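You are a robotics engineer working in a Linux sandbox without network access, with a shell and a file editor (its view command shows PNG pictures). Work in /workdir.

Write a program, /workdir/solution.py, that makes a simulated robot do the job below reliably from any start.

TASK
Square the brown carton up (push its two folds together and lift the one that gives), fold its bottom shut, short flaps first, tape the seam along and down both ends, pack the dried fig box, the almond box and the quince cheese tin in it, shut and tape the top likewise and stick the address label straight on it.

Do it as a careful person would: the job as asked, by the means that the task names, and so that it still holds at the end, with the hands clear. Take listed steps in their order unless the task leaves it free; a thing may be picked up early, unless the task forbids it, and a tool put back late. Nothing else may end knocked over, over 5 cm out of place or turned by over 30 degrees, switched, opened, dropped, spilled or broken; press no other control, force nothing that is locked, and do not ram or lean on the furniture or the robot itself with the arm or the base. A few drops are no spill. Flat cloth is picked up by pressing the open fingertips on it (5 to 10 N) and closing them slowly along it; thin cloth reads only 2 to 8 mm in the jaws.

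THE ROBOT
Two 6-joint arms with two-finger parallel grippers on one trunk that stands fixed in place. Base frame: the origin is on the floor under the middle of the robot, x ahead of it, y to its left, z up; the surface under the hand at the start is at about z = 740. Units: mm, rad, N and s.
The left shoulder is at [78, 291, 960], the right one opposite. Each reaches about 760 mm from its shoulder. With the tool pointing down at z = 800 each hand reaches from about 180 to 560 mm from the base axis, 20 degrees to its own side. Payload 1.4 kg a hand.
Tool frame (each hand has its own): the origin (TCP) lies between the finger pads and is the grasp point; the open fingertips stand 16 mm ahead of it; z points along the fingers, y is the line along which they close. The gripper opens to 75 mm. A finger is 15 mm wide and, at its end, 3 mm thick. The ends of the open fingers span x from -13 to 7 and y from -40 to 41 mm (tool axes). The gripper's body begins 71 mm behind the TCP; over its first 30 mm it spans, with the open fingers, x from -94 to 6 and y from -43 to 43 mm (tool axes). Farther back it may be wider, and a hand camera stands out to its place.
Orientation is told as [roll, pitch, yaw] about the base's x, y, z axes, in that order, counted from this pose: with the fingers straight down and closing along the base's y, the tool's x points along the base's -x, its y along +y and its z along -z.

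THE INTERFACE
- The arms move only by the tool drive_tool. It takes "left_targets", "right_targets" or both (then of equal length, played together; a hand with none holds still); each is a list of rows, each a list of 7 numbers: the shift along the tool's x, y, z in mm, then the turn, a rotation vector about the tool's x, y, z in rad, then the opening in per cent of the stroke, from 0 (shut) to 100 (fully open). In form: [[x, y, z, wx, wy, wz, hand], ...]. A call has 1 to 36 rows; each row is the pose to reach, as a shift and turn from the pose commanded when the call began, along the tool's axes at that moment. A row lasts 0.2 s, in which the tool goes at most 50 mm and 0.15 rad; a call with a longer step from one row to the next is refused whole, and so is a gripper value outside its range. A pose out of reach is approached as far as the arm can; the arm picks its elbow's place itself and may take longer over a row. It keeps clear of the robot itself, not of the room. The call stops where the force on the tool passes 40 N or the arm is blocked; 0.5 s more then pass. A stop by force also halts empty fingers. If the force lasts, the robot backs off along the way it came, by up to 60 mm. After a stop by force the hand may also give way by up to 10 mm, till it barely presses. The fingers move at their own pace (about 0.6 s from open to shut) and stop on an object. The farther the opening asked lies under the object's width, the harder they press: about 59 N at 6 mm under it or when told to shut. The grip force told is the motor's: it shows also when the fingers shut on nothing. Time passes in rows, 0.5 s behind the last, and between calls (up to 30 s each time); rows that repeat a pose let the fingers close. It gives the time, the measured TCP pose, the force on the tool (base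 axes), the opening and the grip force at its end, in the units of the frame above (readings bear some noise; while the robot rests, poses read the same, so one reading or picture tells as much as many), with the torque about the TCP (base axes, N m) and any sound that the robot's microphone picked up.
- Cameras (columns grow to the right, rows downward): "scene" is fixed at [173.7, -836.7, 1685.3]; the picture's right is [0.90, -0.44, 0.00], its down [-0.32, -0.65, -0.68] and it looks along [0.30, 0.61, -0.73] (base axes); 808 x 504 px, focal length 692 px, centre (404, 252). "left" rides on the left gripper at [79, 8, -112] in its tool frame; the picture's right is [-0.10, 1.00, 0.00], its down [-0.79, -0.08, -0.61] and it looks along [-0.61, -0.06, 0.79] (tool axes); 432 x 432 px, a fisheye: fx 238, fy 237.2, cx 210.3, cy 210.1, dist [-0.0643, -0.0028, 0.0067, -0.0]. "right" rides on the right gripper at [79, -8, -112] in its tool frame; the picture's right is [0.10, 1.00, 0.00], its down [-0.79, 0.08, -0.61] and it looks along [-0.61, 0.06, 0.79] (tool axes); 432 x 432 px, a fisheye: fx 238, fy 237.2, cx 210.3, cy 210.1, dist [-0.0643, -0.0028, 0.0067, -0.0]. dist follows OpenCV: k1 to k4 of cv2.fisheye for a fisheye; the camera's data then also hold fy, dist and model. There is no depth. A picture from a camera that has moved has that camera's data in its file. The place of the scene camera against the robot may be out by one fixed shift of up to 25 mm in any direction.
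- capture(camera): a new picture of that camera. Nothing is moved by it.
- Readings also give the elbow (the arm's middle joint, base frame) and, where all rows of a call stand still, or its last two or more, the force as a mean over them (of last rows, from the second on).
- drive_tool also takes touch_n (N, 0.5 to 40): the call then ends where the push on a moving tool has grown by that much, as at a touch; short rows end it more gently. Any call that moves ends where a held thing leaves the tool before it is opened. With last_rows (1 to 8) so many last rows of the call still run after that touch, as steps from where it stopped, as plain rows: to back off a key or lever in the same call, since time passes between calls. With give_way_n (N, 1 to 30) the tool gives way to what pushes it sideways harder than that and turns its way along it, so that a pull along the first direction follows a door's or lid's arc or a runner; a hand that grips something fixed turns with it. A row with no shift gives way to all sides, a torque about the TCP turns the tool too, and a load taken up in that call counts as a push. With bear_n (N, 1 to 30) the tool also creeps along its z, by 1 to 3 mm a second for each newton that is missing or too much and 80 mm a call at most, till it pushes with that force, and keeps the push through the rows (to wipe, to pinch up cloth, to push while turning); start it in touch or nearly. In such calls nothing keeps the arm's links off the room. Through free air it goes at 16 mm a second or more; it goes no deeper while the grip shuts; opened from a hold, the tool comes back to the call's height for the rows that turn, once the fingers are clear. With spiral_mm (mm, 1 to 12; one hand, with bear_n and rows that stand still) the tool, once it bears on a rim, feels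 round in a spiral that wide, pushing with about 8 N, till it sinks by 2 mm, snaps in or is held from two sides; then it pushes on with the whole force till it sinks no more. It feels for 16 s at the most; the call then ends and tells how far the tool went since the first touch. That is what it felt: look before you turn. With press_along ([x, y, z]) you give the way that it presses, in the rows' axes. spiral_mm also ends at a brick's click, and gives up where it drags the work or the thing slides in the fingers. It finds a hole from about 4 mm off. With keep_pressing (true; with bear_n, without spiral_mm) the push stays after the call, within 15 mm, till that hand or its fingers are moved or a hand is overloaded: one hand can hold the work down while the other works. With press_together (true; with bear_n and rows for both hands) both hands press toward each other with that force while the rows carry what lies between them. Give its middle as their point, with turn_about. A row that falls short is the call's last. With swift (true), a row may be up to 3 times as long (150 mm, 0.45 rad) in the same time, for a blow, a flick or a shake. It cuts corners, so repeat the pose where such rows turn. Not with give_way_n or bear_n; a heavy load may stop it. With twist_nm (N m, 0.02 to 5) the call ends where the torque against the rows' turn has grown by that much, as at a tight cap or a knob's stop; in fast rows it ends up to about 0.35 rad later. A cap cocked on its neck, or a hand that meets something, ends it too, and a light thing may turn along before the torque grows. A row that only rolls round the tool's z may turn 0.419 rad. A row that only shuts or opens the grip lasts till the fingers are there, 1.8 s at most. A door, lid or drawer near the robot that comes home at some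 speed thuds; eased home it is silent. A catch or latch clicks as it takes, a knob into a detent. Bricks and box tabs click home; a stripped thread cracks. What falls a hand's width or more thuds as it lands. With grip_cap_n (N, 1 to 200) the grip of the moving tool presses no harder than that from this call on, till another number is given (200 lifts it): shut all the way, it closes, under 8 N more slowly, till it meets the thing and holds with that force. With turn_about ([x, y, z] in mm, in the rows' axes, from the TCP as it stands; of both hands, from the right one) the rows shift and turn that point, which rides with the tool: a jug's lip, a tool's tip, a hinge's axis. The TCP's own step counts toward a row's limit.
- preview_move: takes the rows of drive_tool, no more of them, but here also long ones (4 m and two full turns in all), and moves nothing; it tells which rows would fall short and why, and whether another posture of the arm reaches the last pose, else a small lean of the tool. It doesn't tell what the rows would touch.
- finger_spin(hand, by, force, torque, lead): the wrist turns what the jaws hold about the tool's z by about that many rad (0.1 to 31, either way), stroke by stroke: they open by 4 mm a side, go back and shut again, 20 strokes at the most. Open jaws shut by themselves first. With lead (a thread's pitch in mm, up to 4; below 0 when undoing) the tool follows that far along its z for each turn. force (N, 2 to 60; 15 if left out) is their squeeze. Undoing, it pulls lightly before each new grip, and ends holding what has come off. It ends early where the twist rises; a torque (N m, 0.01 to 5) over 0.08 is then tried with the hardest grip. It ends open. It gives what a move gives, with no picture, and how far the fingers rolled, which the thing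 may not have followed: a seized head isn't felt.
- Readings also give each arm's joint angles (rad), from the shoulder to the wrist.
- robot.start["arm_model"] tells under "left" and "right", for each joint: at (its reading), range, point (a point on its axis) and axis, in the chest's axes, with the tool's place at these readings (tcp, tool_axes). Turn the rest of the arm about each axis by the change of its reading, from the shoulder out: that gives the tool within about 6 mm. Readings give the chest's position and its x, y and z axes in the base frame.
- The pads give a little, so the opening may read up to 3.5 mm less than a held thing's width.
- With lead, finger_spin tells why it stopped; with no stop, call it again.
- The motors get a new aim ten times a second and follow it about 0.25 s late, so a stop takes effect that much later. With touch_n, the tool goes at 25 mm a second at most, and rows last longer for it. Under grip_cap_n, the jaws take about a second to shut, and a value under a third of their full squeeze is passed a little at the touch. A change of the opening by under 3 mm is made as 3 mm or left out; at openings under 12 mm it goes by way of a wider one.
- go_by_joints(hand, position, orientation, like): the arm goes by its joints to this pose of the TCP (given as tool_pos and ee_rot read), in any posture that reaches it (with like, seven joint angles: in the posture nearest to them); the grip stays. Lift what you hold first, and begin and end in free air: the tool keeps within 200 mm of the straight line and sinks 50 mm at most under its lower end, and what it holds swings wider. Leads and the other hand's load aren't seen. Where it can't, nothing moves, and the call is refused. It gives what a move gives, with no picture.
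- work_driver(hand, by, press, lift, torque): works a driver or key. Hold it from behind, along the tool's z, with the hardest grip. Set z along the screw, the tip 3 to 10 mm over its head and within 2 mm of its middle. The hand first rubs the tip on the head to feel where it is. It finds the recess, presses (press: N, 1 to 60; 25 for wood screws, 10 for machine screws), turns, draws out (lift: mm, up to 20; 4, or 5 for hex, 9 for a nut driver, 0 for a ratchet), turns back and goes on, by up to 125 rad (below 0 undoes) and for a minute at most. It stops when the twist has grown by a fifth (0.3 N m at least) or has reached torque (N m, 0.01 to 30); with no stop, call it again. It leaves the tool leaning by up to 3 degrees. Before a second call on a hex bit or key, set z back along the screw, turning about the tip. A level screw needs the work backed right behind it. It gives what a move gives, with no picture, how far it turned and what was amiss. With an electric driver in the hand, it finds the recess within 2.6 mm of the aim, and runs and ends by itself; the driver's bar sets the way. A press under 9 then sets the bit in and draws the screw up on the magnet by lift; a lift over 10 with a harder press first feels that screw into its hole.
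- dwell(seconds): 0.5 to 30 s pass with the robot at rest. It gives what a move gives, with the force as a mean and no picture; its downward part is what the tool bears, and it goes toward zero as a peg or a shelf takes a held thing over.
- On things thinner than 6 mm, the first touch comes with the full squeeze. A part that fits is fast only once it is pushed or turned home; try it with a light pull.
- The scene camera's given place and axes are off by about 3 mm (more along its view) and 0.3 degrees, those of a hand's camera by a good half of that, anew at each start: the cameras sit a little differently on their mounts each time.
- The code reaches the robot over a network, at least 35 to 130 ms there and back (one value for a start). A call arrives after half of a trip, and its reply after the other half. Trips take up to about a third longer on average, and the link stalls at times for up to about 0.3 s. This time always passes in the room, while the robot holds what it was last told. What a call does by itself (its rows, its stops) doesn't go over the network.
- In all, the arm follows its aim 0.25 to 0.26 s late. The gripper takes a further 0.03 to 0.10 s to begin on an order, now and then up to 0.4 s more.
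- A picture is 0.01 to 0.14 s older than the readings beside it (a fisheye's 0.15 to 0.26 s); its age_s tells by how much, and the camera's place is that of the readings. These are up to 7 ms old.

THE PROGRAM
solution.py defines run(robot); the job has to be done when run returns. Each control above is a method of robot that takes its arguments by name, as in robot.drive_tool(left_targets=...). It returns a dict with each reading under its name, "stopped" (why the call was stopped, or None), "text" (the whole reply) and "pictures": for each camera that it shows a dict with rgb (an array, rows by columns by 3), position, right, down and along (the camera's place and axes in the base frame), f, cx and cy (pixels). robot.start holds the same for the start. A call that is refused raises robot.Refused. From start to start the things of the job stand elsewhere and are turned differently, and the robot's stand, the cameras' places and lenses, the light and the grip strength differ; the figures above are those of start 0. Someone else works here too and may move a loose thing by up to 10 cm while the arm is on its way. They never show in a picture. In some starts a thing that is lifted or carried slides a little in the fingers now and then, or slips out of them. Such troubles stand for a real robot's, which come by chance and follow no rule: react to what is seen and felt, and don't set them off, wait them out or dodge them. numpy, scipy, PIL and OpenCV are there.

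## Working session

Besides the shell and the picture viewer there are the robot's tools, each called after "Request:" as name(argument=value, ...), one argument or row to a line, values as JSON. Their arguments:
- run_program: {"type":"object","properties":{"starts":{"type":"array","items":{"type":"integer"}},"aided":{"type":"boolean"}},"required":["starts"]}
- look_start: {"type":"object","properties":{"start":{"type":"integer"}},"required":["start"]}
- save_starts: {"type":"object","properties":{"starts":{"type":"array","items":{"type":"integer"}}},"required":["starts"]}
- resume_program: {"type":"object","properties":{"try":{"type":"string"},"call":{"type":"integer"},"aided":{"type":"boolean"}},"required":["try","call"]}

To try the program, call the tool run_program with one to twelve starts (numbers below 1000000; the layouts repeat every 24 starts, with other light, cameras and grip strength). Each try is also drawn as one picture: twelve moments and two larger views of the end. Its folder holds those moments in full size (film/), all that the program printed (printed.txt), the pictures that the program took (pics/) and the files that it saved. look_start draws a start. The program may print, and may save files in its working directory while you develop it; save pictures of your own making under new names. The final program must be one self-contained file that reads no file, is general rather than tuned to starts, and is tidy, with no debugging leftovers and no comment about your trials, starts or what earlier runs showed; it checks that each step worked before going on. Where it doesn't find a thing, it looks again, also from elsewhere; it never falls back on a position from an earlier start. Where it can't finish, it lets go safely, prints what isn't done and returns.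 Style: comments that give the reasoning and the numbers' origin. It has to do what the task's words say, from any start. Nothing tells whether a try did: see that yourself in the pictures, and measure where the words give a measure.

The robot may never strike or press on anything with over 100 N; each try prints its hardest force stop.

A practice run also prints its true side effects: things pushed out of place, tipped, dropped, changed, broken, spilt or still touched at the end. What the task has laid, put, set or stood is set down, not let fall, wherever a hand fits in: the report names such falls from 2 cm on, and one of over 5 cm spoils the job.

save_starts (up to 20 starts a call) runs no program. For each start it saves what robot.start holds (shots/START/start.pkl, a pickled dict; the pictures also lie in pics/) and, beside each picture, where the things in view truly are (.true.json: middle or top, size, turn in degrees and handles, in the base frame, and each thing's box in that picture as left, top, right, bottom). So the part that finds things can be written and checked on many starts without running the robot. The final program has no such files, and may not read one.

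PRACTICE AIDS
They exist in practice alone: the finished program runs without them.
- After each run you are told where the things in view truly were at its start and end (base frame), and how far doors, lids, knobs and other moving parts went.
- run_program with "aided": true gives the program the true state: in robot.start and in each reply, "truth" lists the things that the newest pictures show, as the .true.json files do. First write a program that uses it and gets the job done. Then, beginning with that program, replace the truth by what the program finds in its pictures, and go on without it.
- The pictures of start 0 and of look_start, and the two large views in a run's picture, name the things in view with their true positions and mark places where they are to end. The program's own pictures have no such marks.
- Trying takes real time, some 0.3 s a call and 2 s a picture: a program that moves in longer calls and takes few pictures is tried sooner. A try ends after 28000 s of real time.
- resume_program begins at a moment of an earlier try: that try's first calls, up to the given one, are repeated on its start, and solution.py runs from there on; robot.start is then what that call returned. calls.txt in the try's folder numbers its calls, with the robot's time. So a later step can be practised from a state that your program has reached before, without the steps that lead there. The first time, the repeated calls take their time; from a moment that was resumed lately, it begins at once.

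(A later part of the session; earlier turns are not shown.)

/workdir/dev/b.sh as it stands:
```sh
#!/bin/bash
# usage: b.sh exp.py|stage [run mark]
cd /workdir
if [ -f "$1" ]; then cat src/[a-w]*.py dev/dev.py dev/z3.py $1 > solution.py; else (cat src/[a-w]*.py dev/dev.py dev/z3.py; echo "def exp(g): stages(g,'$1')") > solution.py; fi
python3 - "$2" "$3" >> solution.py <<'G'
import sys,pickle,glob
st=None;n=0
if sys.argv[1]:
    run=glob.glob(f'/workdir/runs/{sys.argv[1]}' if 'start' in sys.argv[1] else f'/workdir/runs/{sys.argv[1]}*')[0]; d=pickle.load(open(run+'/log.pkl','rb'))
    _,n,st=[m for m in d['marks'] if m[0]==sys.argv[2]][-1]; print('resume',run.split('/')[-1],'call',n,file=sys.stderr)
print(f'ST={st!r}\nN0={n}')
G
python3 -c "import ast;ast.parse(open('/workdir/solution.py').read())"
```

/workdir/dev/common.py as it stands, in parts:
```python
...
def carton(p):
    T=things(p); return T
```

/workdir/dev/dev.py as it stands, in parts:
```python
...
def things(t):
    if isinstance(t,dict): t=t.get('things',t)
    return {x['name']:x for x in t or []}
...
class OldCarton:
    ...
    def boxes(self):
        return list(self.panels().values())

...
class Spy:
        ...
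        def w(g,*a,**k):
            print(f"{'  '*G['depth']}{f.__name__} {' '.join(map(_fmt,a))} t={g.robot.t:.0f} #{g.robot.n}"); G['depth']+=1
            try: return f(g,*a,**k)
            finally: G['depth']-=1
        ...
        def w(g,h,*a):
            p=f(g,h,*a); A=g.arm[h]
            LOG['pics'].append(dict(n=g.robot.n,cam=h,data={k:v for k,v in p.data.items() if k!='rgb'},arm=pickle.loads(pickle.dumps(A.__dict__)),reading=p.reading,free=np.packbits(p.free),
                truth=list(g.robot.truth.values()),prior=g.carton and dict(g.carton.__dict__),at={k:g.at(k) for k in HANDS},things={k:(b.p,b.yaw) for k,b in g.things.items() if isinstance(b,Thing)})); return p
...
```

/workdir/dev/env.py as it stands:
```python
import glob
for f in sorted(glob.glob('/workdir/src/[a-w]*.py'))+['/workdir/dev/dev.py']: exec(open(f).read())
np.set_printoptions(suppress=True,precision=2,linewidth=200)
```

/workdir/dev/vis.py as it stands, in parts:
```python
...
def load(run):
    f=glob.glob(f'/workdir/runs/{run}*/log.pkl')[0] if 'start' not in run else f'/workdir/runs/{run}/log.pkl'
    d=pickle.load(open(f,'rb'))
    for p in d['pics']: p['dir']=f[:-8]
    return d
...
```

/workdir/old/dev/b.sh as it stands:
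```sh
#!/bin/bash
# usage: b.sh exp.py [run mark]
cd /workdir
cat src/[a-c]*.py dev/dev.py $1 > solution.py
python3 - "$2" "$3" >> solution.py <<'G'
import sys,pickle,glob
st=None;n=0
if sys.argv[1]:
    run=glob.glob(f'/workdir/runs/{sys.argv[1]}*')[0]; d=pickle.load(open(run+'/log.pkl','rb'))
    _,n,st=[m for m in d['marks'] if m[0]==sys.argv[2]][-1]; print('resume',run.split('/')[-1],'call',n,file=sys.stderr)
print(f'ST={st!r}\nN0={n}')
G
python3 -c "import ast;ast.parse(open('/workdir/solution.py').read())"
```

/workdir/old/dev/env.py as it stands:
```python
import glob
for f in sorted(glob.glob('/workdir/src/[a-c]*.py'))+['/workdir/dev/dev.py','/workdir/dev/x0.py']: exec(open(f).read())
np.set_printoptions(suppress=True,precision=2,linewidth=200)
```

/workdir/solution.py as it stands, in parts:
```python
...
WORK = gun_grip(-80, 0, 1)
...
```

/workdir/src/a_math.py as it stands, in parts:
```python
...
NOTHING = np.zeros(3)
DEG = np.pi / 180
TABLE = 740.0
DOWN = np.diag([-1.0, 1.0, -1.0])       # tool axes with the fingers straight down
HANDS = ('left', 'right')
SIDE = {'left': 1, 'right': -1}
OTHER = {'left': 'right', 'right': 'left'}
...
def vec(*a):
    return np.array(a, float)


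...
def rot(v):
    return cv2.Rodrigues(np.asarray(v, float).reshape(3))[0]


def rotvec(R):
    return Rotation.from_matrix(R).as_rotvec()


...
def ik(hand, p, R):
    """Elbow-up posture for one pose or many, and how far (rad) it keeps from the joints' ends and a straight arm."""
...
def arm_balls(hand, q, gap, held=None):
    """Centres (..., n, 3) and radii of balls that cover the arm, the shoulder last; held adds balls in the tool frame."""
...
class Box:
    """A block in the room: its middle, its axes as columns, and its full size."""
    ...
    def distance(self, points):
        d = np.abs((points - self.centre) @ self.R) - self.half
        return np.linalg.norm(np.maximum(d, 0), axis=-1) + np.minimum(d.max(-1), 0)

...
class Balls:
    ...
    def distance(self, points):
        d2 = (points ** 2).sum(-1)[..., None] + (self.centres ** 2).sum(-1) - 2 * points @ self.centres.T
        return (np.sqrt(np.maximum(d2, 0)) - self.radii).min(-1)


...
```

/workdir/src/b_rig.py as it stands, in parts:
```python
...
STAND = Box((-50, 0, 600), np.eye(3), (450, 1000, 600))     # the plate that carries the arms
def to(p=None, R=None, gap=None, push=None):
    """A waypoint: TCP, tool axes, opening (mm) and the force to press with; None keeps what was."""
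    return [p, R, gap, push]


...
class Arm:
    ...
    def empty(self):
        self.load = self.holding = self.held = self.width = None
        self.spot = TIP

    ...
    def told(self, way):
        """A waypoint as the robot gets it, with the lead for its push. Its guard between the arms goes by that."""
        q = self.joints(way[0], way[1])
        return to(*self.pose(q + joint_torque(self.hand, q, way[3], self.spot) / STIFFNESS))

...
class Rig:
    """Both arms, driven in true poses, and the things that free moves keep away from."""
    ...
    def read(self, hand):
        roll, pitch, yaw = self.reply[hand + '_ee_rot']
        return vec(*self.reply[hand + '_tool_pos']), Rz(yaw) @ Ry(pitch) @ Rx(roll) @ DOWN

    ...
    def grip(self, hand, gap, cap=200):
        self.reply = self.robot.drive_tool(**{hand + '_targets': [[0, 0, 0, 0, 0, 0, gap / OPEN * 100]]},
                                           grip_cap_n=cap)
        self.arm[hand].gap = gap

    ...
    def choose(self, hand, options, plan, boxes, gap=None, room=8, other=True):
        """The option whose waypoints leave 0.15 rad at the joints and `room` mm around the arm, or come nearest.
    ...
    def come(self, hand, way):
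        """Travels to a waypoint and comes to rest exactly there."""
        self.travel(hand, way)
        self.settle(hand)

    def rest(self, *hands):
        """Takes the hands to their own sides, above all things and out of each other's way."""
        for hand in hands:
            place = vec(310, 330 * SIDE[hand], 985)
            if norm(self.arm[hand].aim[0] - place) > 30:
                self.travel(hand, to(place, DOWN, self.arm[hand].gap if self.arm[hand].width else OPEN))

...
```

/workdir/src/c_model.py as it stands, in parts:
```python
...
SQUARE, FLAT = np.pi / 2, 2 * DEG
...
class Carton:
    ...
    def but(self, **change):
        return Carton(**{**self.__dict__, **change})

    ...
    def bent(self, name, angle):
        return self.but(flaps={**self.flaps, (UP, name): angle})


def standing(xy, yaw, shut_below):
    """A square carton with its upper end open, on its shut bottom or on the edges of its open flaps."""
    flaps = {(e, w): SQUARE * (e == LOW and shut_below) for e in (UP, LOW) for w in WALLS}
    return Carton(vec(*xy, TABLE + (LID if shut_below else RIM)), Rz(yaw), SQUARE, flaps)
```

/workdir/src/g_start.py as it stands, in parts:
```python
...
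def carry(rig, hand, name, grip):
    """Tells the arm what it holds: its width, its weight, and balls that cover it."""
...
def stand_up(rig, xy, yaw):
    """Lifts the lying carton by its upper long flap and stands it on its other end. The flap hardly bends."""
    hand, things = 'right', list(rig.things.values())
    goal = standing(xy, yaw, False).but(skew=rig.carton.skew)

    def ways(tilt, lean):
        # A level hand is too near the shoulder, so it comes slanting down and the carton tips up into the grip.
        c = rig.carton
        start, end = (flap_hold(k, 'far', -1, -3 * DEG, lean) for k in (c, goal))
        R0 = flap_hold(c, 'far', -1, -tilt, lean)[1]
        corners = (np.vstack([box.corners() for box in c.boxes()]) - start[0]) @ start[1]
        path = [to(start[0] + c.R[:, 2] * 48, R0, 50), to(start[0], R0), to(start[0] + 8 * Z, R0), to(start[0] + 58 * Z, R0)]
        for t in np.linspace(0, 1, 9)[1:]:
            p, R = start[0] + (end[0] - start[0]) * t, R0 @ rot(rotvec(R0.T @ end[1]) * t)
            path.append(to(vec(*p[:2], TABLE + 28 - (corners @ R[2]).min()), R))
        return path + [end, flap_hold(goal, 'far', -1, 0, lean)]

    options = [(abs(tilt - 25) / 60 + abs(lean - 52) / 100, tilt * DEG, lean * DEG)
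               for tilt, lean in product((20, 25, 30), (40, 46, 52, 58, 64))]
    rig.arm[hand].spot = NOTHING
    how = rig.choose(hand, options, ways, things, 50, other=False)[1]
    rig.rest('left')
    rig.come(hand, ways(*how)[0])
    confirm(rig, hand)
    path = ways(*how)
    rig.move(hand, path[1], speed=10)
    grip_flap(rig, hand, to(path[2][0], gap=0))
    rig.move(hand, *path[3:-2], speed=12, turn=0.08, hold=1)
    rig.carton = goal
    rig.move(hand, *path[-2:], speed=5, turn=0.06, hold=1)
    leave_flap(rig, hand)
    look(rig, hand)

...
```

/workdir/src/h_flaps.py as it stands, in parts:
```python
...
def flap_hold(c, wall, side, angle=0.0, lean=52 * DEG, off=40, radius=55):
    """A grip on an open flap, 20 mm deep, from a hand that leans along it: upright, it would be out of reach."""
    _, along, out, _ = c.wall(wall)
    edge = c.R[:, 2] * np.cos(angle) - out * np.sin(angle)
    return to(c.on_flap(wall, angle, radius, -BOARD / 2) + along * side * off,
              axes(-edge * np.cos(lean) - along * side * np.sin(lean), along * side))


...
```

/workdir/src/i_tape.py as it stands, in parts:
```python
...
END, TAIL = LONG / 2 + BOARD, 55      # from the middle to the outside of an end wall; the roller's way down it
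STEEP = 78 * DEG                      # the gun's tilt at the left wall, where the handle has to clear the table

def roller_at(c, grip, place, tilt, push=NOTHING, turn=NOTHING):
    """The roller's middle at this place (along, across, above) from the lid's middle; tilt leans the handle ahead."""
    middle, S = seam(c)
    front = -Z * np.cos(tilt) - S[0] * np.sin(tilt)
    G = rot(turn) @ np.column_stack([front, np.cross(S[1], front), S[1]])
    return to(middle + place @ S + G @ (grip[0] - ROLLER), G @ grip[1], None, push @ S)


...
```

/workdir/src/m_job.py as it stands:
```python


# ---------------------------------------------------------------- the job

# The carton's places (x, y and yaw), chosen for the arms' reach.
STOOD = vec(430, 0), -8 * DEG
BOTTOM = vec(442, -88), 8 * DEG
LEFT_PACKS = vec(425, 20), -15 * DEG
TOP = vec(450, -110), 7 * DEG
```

```bash
cd /workdir && export OMP_NUM_THREADS=1; python3 - <<'E'
def sub(f,a,b,n=1):
    s=open(f).read(); assert s.count(a)>=1,(f,a); open(f,'w').write(s.replace(a,b) if n==0 else s.replace(a,b,n))
f='src/g_start.py'
s=open(f).read(); i=s.index("    hand, things = 'right', list(rig.things.values())\n    goal = standing"); j=s.index("    rig.come(hand, ways(*how)[0])")
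s=s[:i]+'''    goal = standing(xy, yaw, False).but(skew=rig.carton.skew)

    def ways(side, tilt, lean, off):
        # A level hand is too near the shoulder, so it comes slanting down and the carton tips up into the grip.
        c = rig.carton
        start, end = (flap_hold(k, 'far', side, -3 * DEG, lean, off) for k in (c, goal))
        R0 = flap_hold(c, 'far', side, -tilt, lean, off)[1]
        corners = (np.vstack([box.corners() for box in c.boxes()]) - start[0]) @ start[1]
        path = [to(start[0] + c.R[:, 2] * 48, R0, 50), to(start[0], R0), to(start[0] + 8 * Z, R0), to(start[0] + 58 * Z, R0)]
        for t in np.linspace(0, 1, 9)[1:]:
            p, R = start[0] + (end[0] - start[0]) * t, R0 @ rot(rotvec(R0.T @ end[1]) * t)
            path.append(to(vec(*p[:2], TABLE + 28 - (corners @ R[2]).min()), R))
        return path + [end, flap_hold(goal, 'far', side, 0, lean, off)]

    options = lambda hand: [(abs(tilt - 22) / 60 + abs(lean - 52) / 100 + abs(off - 40) / 300, SIDE[hand], tilt * DEG, lean * DEG, off)
                            for tilt, lean, off in product((20, 25, 30, 35), range(40, 77, 6), (10, 40, 70))]
    plans = {h: rig.choose(h, options(h), ways, list(rig.things.values()), 50, other=False) for h in HANDS}
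    hand = max(HANDS, key=lambda h: plans[h][0])
    how = plans[hand][1]
    rig.arm[hand].spot = NOTHING
    rig.rest(OTHER[hand])
'''+s[j:]
open(f,'w').write(s)
sub('src/m_job.py','STOOD = vec(430, 0), -8 * DEG','STOOD = vec(445, -95), 7 * DEG')
sub('src/m_job.py','BOTTOM = vec(442, -88), 8 * DEG','BOTTOM = vec(445, -95), 7 * DEG')
sub('src/m_job.py','TOP = vec(450, -110), 7 * DEG','TOP = vec(455, -120), 2 * DEG')
sub('src/i_tape.py','STEEP = 78','STEEP = 75')
E
dev/b.sh done && python3 dev/fake.py 6 2>&1 | cut -c1-200
```

```text
========= 6
park_gun  t=0 #0
   choose r 1.00 (([-95 -28  -6] R))
   choose r 1.00 (gun@[ 435 -604]20)
  take right gun ([-95 -28  -6] R) t=0 #0
  put right gun@[ 435 -604]20 t=9 #6
set_aside tin .. t=18 #12
   choose r 1.00 (tin@[ 390 -383]60 ([ 1  0 22] R))
   choose r 1.00 (tin@[ 390 -460]214)
  take right tin ([ 1  0 22] R) t=18 #12
  put right tin@[ 390 -460]214 t=29 #18
set_aside almond .. t=42 #25
   choose l 1.00 (almond@[417 291]-80)
set_aside fig .. t=42 #25
   choose l 1.00 (fig@[357 111]96 ([ 1  0 18] R))
   choose l 1.00 (fig@[390 410]-162)
  take left fig ([ 1  0 18] R) t=42 #25
  put left fig@[390 410]-162 t=53 #31
drag_flat carton@[ 470 -160] t=63 #37
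   choose l -125.00 ([  0 -25   6] -180d 0d)
   choose r 1.00 ([  0 -25   6] -90d 0d)
square  t=79 #44
   choose l 1.00 (35d)
   choose r 1.00 (35d 0d)
   !! t=107 move/square:1595 apart 18 reach {'r': 0.4} obst {'r': (102, 'tin')} stand {'r': 95}
   !! t=117 move/square:1596 apart 21 reach {'r': 0.42} obst {'r': (206, 'tin')} stand {'r': 119}
   !! t=123 move/square:1600 apart 64 reach {'l': 0.83} obst {'l': (248, 'tin')} stand {'l': 1}
stand_up [445 -95] 7d t=127 #60
   choose l 1.00 (1 30d 58d 40)
   choose r -125.00 (-1 20d 52d 40)
== mark open call 70 t=150 cpu 3
shift_open ([445 -95] 7d) 30 t=150 #70
crease right right t=150 #70
   choose r 1.00 (14d 12d 1 0)
overbend right right t=173 #80
   choose r 0.64 (12d -40)
shift_open ([445 -95] 7d) 30 t=206 #86
crease left left t=206 #86
   choose l 1.00 (24d -6d 1 0)
overbend left left t=227 #96
   choose l 0.50 (16d -30)
== mark bshort call 102 t=260 cpu 4
shift_open ([445 -95] 7d) 20 t=260 #102
bend_long far t=260 #102
   choose l -2.71 (1 80d 85 65d)
   choose r -333.33 (-1 60d 70 85d)
shift_open ([445 -95] 7d) 20 t=298 #111
crease right near t=298 #111
   choose r 1.00 (14d -6d 1 0)
== mark blong call 122 t=321 cpu 5
tape ([445 -95] 7d) t=321 #122
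  shift_open ([445 -95] 7d) 30 t=321 #122
   choose r 1.00 ()
  take right gun ([-80 -28  -6] R) t=321 #122
  hold_shut  t=341 #130
     choose l 1.00 (50 33d 0d)
  lay_tape  t=353 #137
    hold_beside (([ 421  163 1031] R . [ 0  1 -5]) ([ 416  200 1018] R . [0 0 0]) ([418 182 963] R . [ 1 -4  0]) ([414 214 963] R . [0 0 0])) t=396 #154
       choose l 0.34 (10 -24d -20d -40d)
   !! t=406 move/roll:2009 apart 23 reach {'r': 0.36} obst {'r': (184, 'label')} stand {'r': 96}
put right gun@[ 435 -604]20 t=436 #174
view left [433   4 918] [0 1 1] 250 t=458 #183
   choose l 1.00 (0d 0d 0d 1)
view right [ 457 -194  918] [ 0 -1  1] 250 t=469 #187
   choose r 1.00 (-15d -15d 45d 1)
== mark btape call 190 t=475 cpu 6
tumble 400 -15 0 t=475 #190
   choose l 1.00 ((20d 45d))
   choose r 1.00 ((40d 45d))
tumble 400 -15 0 t=510 #207
   choose l 1.00 ((25d 45d))
   choose r 1.00 ((25d 45d))
== mark over call 221 t=536 cpu 7
pack fig ([425  20] -15d) t=536 #221
  shift_open ([425  20] -15d) t=536 #221
     choose l 1.00 (near 1 52d)
     choose r 1.00 (far -1 52d)
  set_aside fig .. t=556 #230
     choose l 1.00 (fig@[390 410]-162)
   choose l 1.00 (fig@[390 410]-162)
  take left fig ([ 9  0 18] R) t=556 #230
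pack almond ([425  20] -15d) t=586 #244
  set_aside almond .. t=586 #244
     choose l 1.00 (almond@[417 291]-80)
   choose l 1.00 (almond@[417 291]-80)
  take left almond ([-19   0  17] R) t=586 #244
pack tin ([ 455 -120] 2d) t=613 #257
  shift_open ([ 455 -120] 2d) t=613 #257
     choose l 1.00 (near 1 52d)
     choose r 1.00 (near -1 52d)
  set_aside tin .. t=633 #266
     choose r 1.00 (tin@[ 390 -460]214)
   choose r 1.00 (tin@[ 390 -460]214)
  take right tin ([-4  0 22] R) t=633 #266
== mark packed call 281 t=666 cpu 11
shift_open ([ 455 -120] 2d) 30 t=666 #281
crease right right t=666 #281
   choose r 1.00 (14d 6d 1 0)
overbend right right t=689 #291
   choose r 1.00 (4d -35)
shift_open ([ 455 -120] 2d) 30 t=722 #297
crease left left t=722 #297
   choose l 1.00 (14d 0d 1 -25)
   !! t=740 move/crease:1765 apart 130 reach {'l': -0.02} obst {'l': (192, 'label')} stand {'l': 84}
overbend left left t=743 #307
   choose l 0.64 (12d -40)
   !! t=743 come/overbend:1786 apart 128 reach {'l': -0.01} obst {'l': (212, 'label')} stand {'l': 86}
== mark tshort call 313 t=776 cpu 12
shift_open ([ 455 -120] 2d) 20 t=776 #313
bend_long far t=776 #313
   choose l 1.00 (1 65d 85 75d)
   choose r -333.33 (-1 60d 70 85d)
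shift_open ([ 455 -120] 2d) 20 t=813 #323
crease right near t=813 #323
   choose r 1.00 (14d 0d 1 0)
== mark tlong call 334 t=836 cpu 12
tape ([ 455 -120] 2d) t=836 #334
  shift_open ([ 455 -120] 2d) 30 t=836 #334
   choose r 1.00 ()
  take right gun ([-80 -28  -6] R) t=836 #334
  hold_shut  t=855 #342
     choose l 1.00 (50 30d 0d)
  lay_tape  t=868 #349
    hold_beside (([455 142 957] R . [ 0  1 -5]) ([453 178 945] R . [0 0 0]) ([454 160 890] R . [ 0 -4  0]) ([453 193 890] R . [0 0 0])) t=912 #367
       choose l 0.48 (35 -16d -10d -40d)
put right gun@[ 435 -604]20 t=951 #385
view left [452 -20 845] [0 1 1] 250 t=972 #394
   choose l 1.00 (0d -15d 0d 1)
view right [ 458 -220  845] [ 0 -1  1] 250 t=982 #398
   choose r 1.00 (0d -15d 45d 1)
== mark ttape call 401 t=988 cpu 13
stick_label  t=988 #401
  view left [595 202 815] [0 0 1] 200 t=994 #403
     choose l 1.00 (0d 0d -45d 1)
   choose l 0.59 (20d 0d 1)
  view right [ 486 -119  875] [ 0 -1  1] 260 t=1016 #414
     choose r 0.74 (0d 0d 0d 1)
   !! t=1032 move/stick_label:2255 apart 77 reach {'l': 0.0} obst {'l': (196, 'leaflet')} stand {'l': 112}
  view right [ 486 -119  855] [ 0 -1  1] 220 t=1065 #430
     choose r 0.97 (0d 0d 0d 1)
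== mark label call 432 t=1067 cpu 15
return_gun gun@[ 552 -447]10 t=1067 #432
   choose r 1.00 (([-95 -28  -6] R))
  take right gun ([-95 -28  -6] R) t=1067 #432
  put right gun@[ 552 -447]10 t=1078 #438
== mark done call 445 t=1089 cpu 15
sim 1089 cpu 15
```

```bash
cd /workdir && export OMP_NUM_THREADS=1; cat > dev/s5.py <<'E'
exec(open('/workdir/dev/env.py').read())
import sys
class Stop(Exception): pass
class Rb: start=pickle.load(open('/workdir/shots/6/start.pkl','rb'))
g=Rig(Rb); g.things={'none':Box((0,0,0),np.eye(3),(1,1,1))}
for h in HANDS: g.arm[h].aim=(vec(310,330*SIDE[h],985),DOWN)
S=[]; ch=Rig.choose
def choose(g,h,*a,**k):
    r=ch(g,h,*a,**k); S.append((r[0],h,r[1])); return r
Rig.choose=choose
def stop(*a): raise Stop
Rig.come=stop; Rig.rest=lambda *a:0
def share(f,*a):
    S.clear()
    try: f(g,*a)
    except Stop: pass
    return max(S,key=lambda s:s[0])
def tape_margin(c,steep=75):
    arm=g.arm['right']; carry(g,'right','gun',WORK); s=steep*DEG; r=12.5
    st=[(-END-r-45,-55,0,0,0),(-END-r+9,-55,0,5.5,0),(-END-r,14,0,2,0),(END-14,r,s,1,-5),(END+r+10,0,s,0,0),(END+r-8,-55,s,-4.5,0),(END+r+20,-60,s,0,0),(END+r+15,-45,35*DEG,0,0),(END+r+60,70,35*DEG,0,0)]
    W=[roller_at(c,WORK,vec(t,0,z),ti,vec(a,0,u)) for t,z,ti,a,u in st]
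    m=min(min(ik('right',w[0],w[1])[1],ik('right',*arm.told(w)[:2])[1]) for w in W)
    d=min((lambda b:(STAND.distance(b[0])-b[1])[:-2].min())(arm_balls('right',ik('right',w[0],w[1])[0],22)) for w in W)
    b=share(hold_beside,W[3:7]); arm.empty(); return m,d,b[0]*40
def row(x,y,yaw,top,what):
    c=standing((x,y),yaw*DEG,top); out=f'{x} {y} {yaw}:'
    if 's' in what:
        for h in ('right','left'):
            g.carton=c; out+=' %5.2f'%max(share(crease,h,h)[0],-9); g.carton=c.bent(h,50*DEG); out+=' %5.2f'%max(share(overbend,h,h)[0],-9); c=c.bent(h,SQUARE)
    c=c.bent('left',SQUARE).bent('right',SQUARE)
    if 'l' in what:
        g.carton=c; s=share(bend_long,'far'); out+=' | far %5.2f %s%.0f'%(max(s[0],-9),s[1][0],s[2][-1]/DEG); g.carton=c=c.bent('far',38*DEG); out+=' near %5.2f'%max(share(crease,'right','near')[0],-9)
    if 't' in what:
        g.carton=c=c.bent('far',38*DEG).bent('near',47*DEG); out+=' | hold %5.2f'%max(share(hold_shut)[0],-9); g.carton=c=c.bent('near',SQUARE).bent('far',SQUARE); out+=' tape %.2f stand %.0f beside %.0f'%tape_margin(c)
    return out
if __name__=='__main__':
    top,what=int(sys.argv[1]),sys.argv[2]
    for x,y,yaw in product(*[eval(a) for a in sys.argv[3:6]]): print(row(x,y,yaw,top,what),flush=True)
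E
python3 dev/s5.py 0 s '(400,420,440)' '(-70,-35,0)' '(-8,0,8)' > v/a.txt & python3 dev/s5.py 0 lt '(420,440,460)' '(-110,-80,-50)' '(4,9,14)' > v/b.txt; wait; paste v/a.txt v/b.txt
```

```text
400 -70 -8:  1.00  1.00  1.00  0.75	420 -110 4: | far  1.00 l70 near  1.00 | hold  1.00 tape 0.17 stand 33 beside 12
400 -70 0:  1.00  0.94  1.00  0.75	420 -110 9: | far  1.00 l70 near  1.00 | hold  1.00 tape 0.21 stand 23 beside 6
400 -70 8:  1.00  0.85  1.00  0.75	420 -110 14: | far  1.00 l70 near  1.00 | hold  1.00 tape 0.26 stand 22 beside -15
400 -35 -8:  1.00  0.84  1.00  0.75	420 -80 4: | far  1.00 l70 near  1.00 | hold  1.00 tape 0.15 stand 33 beside 16
400 -35 0:  1.00  0.83  1.00  0.73	420 -80 9: | far  1.00 l70 near  1.00 | hold  1.00 tape 0.20 stand 24 beside 7
400 -35 8:  1.00  0.83  1.00  0.73	420 -80 14: | far  1.00 l70 near  1.00 | hold  1.00 tape 0.25 stand 22 beside -9
400 0 -8:  1.00  0.83  1.00  0.83	420 -50 4: | far  1.00 l70 near  1.00 | hold  1.00 tape -0.33 stand 16 beside 22
400 0 0:  1.00  0.83  1.00  0.83	420 -50 9: | far  1.00 l70 near  1.00 | hold  1.00 tape 0.18 stand 24 beside 15
400 0 8:  1.00  0.83  1.00  0.83	420 -50 14: | far  1.00 l70 near  1.00 | hold  1.00 tape 0.23 stand 22 beside -7
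420 -70 -8:  1.00  0.84  1.00  0.60	440 -110 4: | far  1.00 l70 near  1.00 | hold  0.94 tape 0.20 stand 43 beside 11
420 -70 0:  1.00  0.83  1.00  0.62	440 -110 9: | far  1.00 l70 near  1.00 | hold  1.00 tape 0.25 stand 29 beside 9
420 -70 8:  1.00  0.83  1.00  0.63	440 -110 14: | far  1.00 l70 near  1.00 | hold  1.00 tape 0.30 stand 23 beside -11
420 -35 -8:  1.00  0.83  1.00  0.75	440 -80 4: | far  1.00 l70 near  1.00 | hold  1.00 tape 0.18 stand 44 beside 17
420 -35 0:  1.00  0.83  1.00  0.75	440 -80 9: | far  1.00 l70 near  1.00 | hold  1.00 tape 0.23 stand 29 beside 12
420 -35 8:  0.97  0.83  1.00  0.75	440 -80 14: | far  1.00 l70 near  1.00 | hold  1.00 tape 0.29 stand 23 beside -3
420 0 -8:  1.00  0.79  1.00  0.73	440 -50 4: | far  1.00 l70 near  1.00 | hold  1.00 tape -0.39 stand 16 beside 23
420 0 0:  1.00  0.74  1.00  0.74	440 -50 9: | far  1.00 l70 near  1.00 | hold  1.00 tape 0.14 stand 30 beside 17
420 0 8:  1.00  0.73  1.00  0.79	440 -50 14: | far  1.00 l70 near  1.00 | hold  1.00 tape 0.27 stand 23 beside -0
440 -70 -8:  1.00  0.83  1.00  0.63	460 -110 4: | far  1.00 l70 near  1.00 | hold  0.97 tape 0.23 stand 56 beside 11
440 -70 0:  1.00  0.83  1.00  0.63	460 -110 9: | far  1.00 l70 near  1.00 | hold  1.00 tape 0.29 stand 38 beside 9
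440 -70 8:  1.00  0.83  1.00  0.63	460 -110 14: | far  1.00 l70 near  1.00 | hold  1.00 tape 0.34 stand 26 beside -6
440 -35 -8:  1.00  0.83  1.00  0.75	460 -80 4: | far  1.00 l70 near  1.00 | hold  1.00 tape 0.07 stand 37 beside 20
440 -35 0:  0.99  0.77  1.00  0.75	460 -80 9: | far  1.00 l70 near  1.00 | hold  1.00 tape 0.27 stand 38 beside 20
440 -35 8:  1.00  0.73  1.00  0.75	460 -80 14: | far  1.00 l70 near  1.00 | hold  1.00 tape 0.32 stand 26 beside -4
440 0 -8:  1.00  0.75  1.00  0.75	460 -50 4: | far  1.00 l70 near  1.00 | hold  1.00 tape -0.46 stand 16 beside 23
440 0 0:  1.00  0.75  1.00  0.75	460 -50 9: | far  1.00 l70 near  1.00 | hold  1.00 tape -0.01 stand 34 beside 22
440 0 8:  1.00  0.75  1.00  0.75	460 -50 14: | far  1.00 l70 near  1.00 | hold  1.00 tape 0.31 stand 27 beside 6
```

```bash
cd /workdir && ls && wc -l src/* dev/*.py && cat dev/b.sh && cat src/m_job.py src/a_math.py
```

```text
dev
old
pics
runs
shots
solution.py
src
start0
v
   225 src/a_math.py
   410 src/b_rig.py
    83 src/c_model.py
   228 src/d_eye.py
   253 src/e_find.py
   131 src/f_look.py
   329 src/g_start.py
   223 src/h_flaps.py
   199 src/i_tape.py
    70 src/j_turn.py
    51 src/k_pack.py
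    60 src/l_label.py
     9 src/m_job.py
   165 dev/base.py
     1 dev/cal6.py
    59 dev/calfit.py
    21 dev/col.py
     3 dev/common.py
   215 dev/dev.py
     3 dev/dry.py
    18 dev/e1.py
    24 dev/e2.py
    27 dev/e3.py
    20 dev/e4.py
    14 dev/e5.py
    19 dev/e6.py
    11 dev/e7.py
    10 dev/e8.py
     3 dev/env.py
    41 dev/errfit.py
    47 dev/fake.py
    29 dev/lay.py
    18 dev/layouts.py
    13 dev/mksurveys.py
    23 dev/ov.py
    20 dev/ovl.py
    43 dev/pick_survey.py
    90 dev/rig2.py
    22 dev/s1.py
    22 dev/s2.py
    16 dev/s3.py
     8 dev/s4.py
    38 dev/s5.py
    27 dev/search_tape.py
    17 dev/sheet.py
    17 dev/t1.py
     7 dev/t2.py
    10 dev/v1.py
    11 dev/v2.py
    31 dev/v3.py
     9 dev/v4.py
    16 dev/v5.py
     6 dev/v6.py
    15 dev/v7.py
     7 dev/v8.py
    40 dev/vis.py
   240 dev/x0.py
     7 dev/x1.py
     5 dev/x2.py
    20 dev/x3.py
    16 dev/x4.py
    14 dev/x5.py
    15 dev/x6.py
     9 dev/x7.py
    26 dev/x8.py
    11 dev/y1.py
    13 dev/y2.py
    22 dev/y3.py
    11 dev/y4.py
    29 dev/y5.py
    16 dev/y6.py
     3 dev/y7.py
    16 dev/y8.py
     3 dev/y9.py
    14 dev/z1.py
     3 dev/z2.py
    15 dev/z3.py
  4035 total
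#!/bin/bash
# usage: b.sh exp.py|stage [run mark]
cd /workdir
if [ -f "$1" ]; then cat src/[a-w]*.py dev/dev.py dev/z3.py $1 > solution.py; else (cat src/[a-w]*.py dev/dev.py dev/z3.py; echo "def exp(g): stages(g,'$1')") > solution.py; fi
python3 - "$2" "$3" >> solution.py <<'G'
import sys,pickle,glob
st=None;n=0
if sys.argv[1]:
    run=glob.glob(f'/workdir/runs/{sys.argv[1]}' if 'start' in sys.argv[1] else f'/workdir/runs/{sys.argv[1]}*')[0]; d=pickle.load(open(run+'/log.pkl','rb'))
    _,n,st=[m for m in d['marks'] if m[0]==sys.argv[2]][-1]; print('resume',run.split('/')[-1],'call',n,file=sys.stderr)
print(f'ST={st!r}\nN0={n}')
G
python3 -c "import ast;ast.parse(open('/workdir/solution.py').read())"


# ---------------------------------------------------------------- the job

# The carton's places (x, y and yaw), chosen for the arms' reach.
STOOD = vec(445, -95), 7 * DEG
BOTTOM = vec(445, -95), 7 * DEG
LEFT_PACKS = vec(425, 20), -15 * DEG
TOP = vec(455, -120), 2 * DEG
import re
from functools import wraps
from itertools import product

import cv2
import numpy as np
from scipy import ndimage
from scipy.optimize import least_squares
from scipy.spatial.transform import Rotation

# ---------------------------------------------------------------- geometry (mm, rad, N; base frame)

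X, Y, Z = np.eye(3)
NOTHING = np.zeros(3)
DEG = np.pi / 180
TABLE = 740.0
DOWN = np.diag([-1.0, 1.0, -1.0])       # tool axes with the fingers straight down
HANDS = ('left', 'right')
SIDE = {'left': 1, 'right': -1}
OTHER = {'left': 'right', 'right': 'left'}


class GiveUp(Exception):
    """A step that cannot be done; the text says which."""


class Retry(GiveUp):
    """A step that went wrong, or whose thing was moved, and that may work when begun again."""


def vec(*a):
    return np.array(a, float)


def norm(v):
    return float(np.linalg.norm(v))


def unit(v):
    return np.asarray(v, float) / np.linalg.norm(v)


def wrap(a, period=2 * np.pi):
    return (a + period / 2) % period - period / 2


def rot(v):
    return cv2.Rodrigues(np.asarray(v, float).reshape(3))[0]


def rotvec(R):
    return Rotation.from_matrix(R).as_rotvec()


def about(axis, angle):
    """Turn about base axis 0, 1 or 2; an array of angles gives an array of matrices."""
    angle = np.asarray(angle, float)
    R = np.zeros(angle.shape + (3, 3))
    i, j = (axis + 1) % 3, (axis + 2) % 3
    R[..., axis, axis] = 1
    R[..., i, i] = R[..., j, j] = np.cos(angle)
    R[..., j, i] = np.sin(angle)
    R[..., i, j] = -np.sin(angle)
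    return R


def Rx(a):
    return about(0, a)


def Ry(a):
    return about(1, a)


def Rz(a):
    return about(2, a)


def heading(v):
    return float(np.arctan2(v[1], v[0]))


def level(a):
    return vec(np.cos(a), np.sin(a), 0)


def axes(z, x):
    """Tool axes with the fingers along z and the camera's side as near to x as can be."""
    z = unit(z)
    x = unit(x - z * np.dot(x, z))
    return np.column_stack([x, np.cross(z, x), z])


# ---------------------------------------------------------------- the arms

# Link lengths and joint ranges, reduced from robot.start["arm_model"]; the right arm mirrors the left.
SHOULDER, UPPER, FORE, FORE_TILT, WRIST = 20.0, 264.0, 252.4, 0.2395, 74.0
WRIST_TO_TCP = vec(44.2, 0, 166)
RANGE = np.array([[-2.583, 3.019], [-1.535, 2.059], [0.035, 3.054], [-1.535, 1.535], [0.035, 3.106], [-2.059, 2.059]])


def mount(hand):
    return vec(60, 300 * SIDE[hand], 960)


def chain(hand, q):
    """TCP, tool axes, and a point on each joint's axis with that axis. Takes one posture or many."""
    s, q = SIDE[hand], np.moveaxis(np.asarray(q, float), -1, 0)
    A = Rz(-s * q[0])
    B = A @ Ry(q[1] + q[2] + q[3])
    C = B @ Rx(-s * (q[4] - np.pi / 2))
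    R = C @ Rz(-s * q[5])
    shoulder = mount(hand) + A[..., 0] * SHOULDER
    elbow = shoulder + (A @ Ry(q[1]))[..., 2] * UPPER
    fore = elbow + (A @ Ry(q[1] + q[2] - FORE_TILT))[..., 2] * FORE
    wrist = fore + B[..., 2] * WRIST
    points = np.stack([0 * wrist + mount(hand), shoulder, elbow, fore, wrist, wrist], -2)
    turns = np.stack([-s * A[..., 2], A[..., 1], A[..., 1], A[..., 1], -s * B[..., 0], -s * C[..., 2]], -2)
    return wrist + R @ WRIST_TO_TCP, R, points, turns


def fk(hand, q):
    return chain(hand, q)[:2]


def ik(hand, p, R):
    """Elbow-up posture for one pose or many, and how far (rad) it keeps from the joints' ends and a straight arm."""
    s = SIDE[hand]
    w = p - R @ WRIST_TO_TCP - mount(hand)
    swing = np.arctan2(w[..., 1], w[..., 0])
    z = np.einsum('...ji,...j->...i', Rz(swing), R[..., 2])
    aside = np.arcsin(np.clip(-z[..., 1], -1, 1))
    pitch = np.arctan2(z[..., 0], z[..., 2])
    pitch = np.where(pitch < -np.pi / 2, pitch + 2 * np.pi, pitch)
    out = np.hypot(w[..., 0], w[..., 1]) - SHOULDER - WRIST * np.sin(pitch)
    up = w[..., 2] - WRIST * np.cos(pitch)
    far = np.hypot(out, up)
    bend = np.arccos(np.clip((far ** 2 - UPPER ** 2 - FORE ** 2) / (2 * UPPER * FORE), -1, 1))
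    q2 = np.arctan2(out, up) - np.arctan2(FORE * np.sin(bend), UPPER + FORE * np.cos(bend))
    q3 = bend + FORE_TILT
    M = np.swapaxes(Rz(swing) @ Ry(pitch) @ Rx(aside), -1, -2) @ R
    q = np.stack([-s * swing, q2, q3, pitch - q2 - q3, np.pi / 2 - s * aside,
                  -s * np.arctan2(M[..., 1, 0], M[..., 0, 0])], -1)
    margin = np.minimum(q - RANGE[:, 0], RANGE[:, 1] - q).min(-1)
    margin = np.minimum(margin, 1.4 - np.abs(aside))        # the wrist is singular at a quarter turn aside
    return q, np.minimum(margin, bend - 0.25 - np.maximum(far - UPPER - FORE, 0) / 100)


def joint_torque(hand, q, force, point):
    """N m at each joint that make the tool push with this force at this point (tool frame)."""
    p, R, points, turns = chain(hand, q)
    return np.einsum('...ij,...j->...i', np.cross(turns, (p + R @ point)[..., None, :] - points), force) / 1000


# ---------------------------------------------------------------- what could collide

def finger_balls():
    """One finger as balls (x, y from its inner face, z, radius): a fin that widens toward the tool's -x."""
    balls = []
    for z, back, r in ((13.5, -10, 2.2), (8, -15, 2.8), (0, -22, 4), (-10, -31, 5.2), (-21, -43, 6.5),
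                       (-33, -62, 8.5), (-44, -85, 9), (-58, -96, 12)):
        count = int(np.clip((6 - back) / (2.4 * r), 2, 4))
        balls += [(x, r, z, r) for x in np.linspace(back + r, 6 - r, count)]
    return np.array(balls)


FINGER = finger_balls()
PALM = np.array([(x, y, -72, 13) for x in (-82, -57, -32, -7) for y in (-30, 0, 30)]      # slide plate
                + [(-44, 0, z, 32) for z in (-105, -130, -160)] + [(-82, 0, -92, 14)]     # motor
                + [(x, 0, -117, 8) for x in (0, 20, 40, 60)] + [(87, 0, -121, 20)])       # camera on its rod


def arm_balls(hand, q, gap, held=None):
    """Centres (..., n, 3) and radii of balls that cover the arm, the shoulder last; held adds balls in the tool frame."""
    p, R, points, turns = chain(hand, q)
    fingers = FINGER + vec(0, gap / 2, 0, 0)
    tool = np.vstack([fingers, fingers * vec(1, -1, 1, 1), PALM] + ([] if held is None else [held]))
    shoulder, elbow, fore, wrist = (points[..., i, :] for i in range(1, 5))
    knee = elbow + np.cross((fore - elbow) / FORE, turns[..., 1, :]) * 55      # the forearm is cranked at the elbow
    motor = -SIDE[hand] * turns[..., 4, :]
    links = ([(wrist - motor * 55, 38), ((fore + wrist) / 2, 36)]
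             + [(knee + (fore - knee) * t, 40) for t in (1, 0.85, 0.7, 0.5, 0.3, 0.1)]
             + [(shoulder + (elbow - shoulder) * t, 45) for t in (1, 0.75, 0.5, 0.25, 0)])
    centres = np.concatenate([p[..., None, :] + np.einsum('...ij,kj->...ki', R, tool[:, :3]),
                              np.stack([c for c, _ in links], -2)], -2)
    return centres, np.r_[tool[:, 3], [r for _, r in links]]


class Box:
    """A block in the room: its middle, its axes as columns, and its full size."""

    def __init__(self, centre, R, size):
        self.centre, self.R, self.half = np.asarray(centre, float), R, np.asarray(size, float) / 2

    def distance(self, points):
        d = np.abs((points - self.centre) @ self.R) - self.half
        return np.linalg.norm(np.maximum(d, 0), axis=-1) + np.minimum(d.max(-1), 0)

    def corners(self):
        signs = np.array([(i, j, k) for i in (-1, 1) for j in (-1, 1) for k in (-1, 1)])
        return self.centre + signs * self.half @ self.R.T


class Balls:
    """The room that an arm takes up, as an obstacle."""

    def __init__(self, centres, radii):
        self.centres, self.radii = centres.reshape(-1, 3), np.broadcast_to(radii, centres.shape[:-1]).ravel()

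    def distance(self, points):
        d2 = (points ** 2).sum(-1)[..., None] + (self.centres ** 2).sum(-1) - 2 * points @ self.centres.T
        return (np.sqrt(np.maximum(d2, 0)) - self.radii).min(-1)


def clear_of(balls, boxes):
    """Least gap between the balls of an arm (one posture or many) and the boxes."""
    centres, radii = balls
    return min([float((b.distance(centres) - radii).min()) for b in boxes], default=1e3)


def apart(a, b):
    """Least gap between two arms, posture by posture."""
    (ca, ra), (cb, rb) = a, b
    d2 = (ca ** 2).sum(-1)[..., :, None] + (cb ** 2).sum(-1)[..., None, :] - 2 * ca @ np.swapaxes(cb, -1, -2)
    return float((np.sqrt(np.maximum(d2, 0)) - ra[:, None] - rb).min())
```

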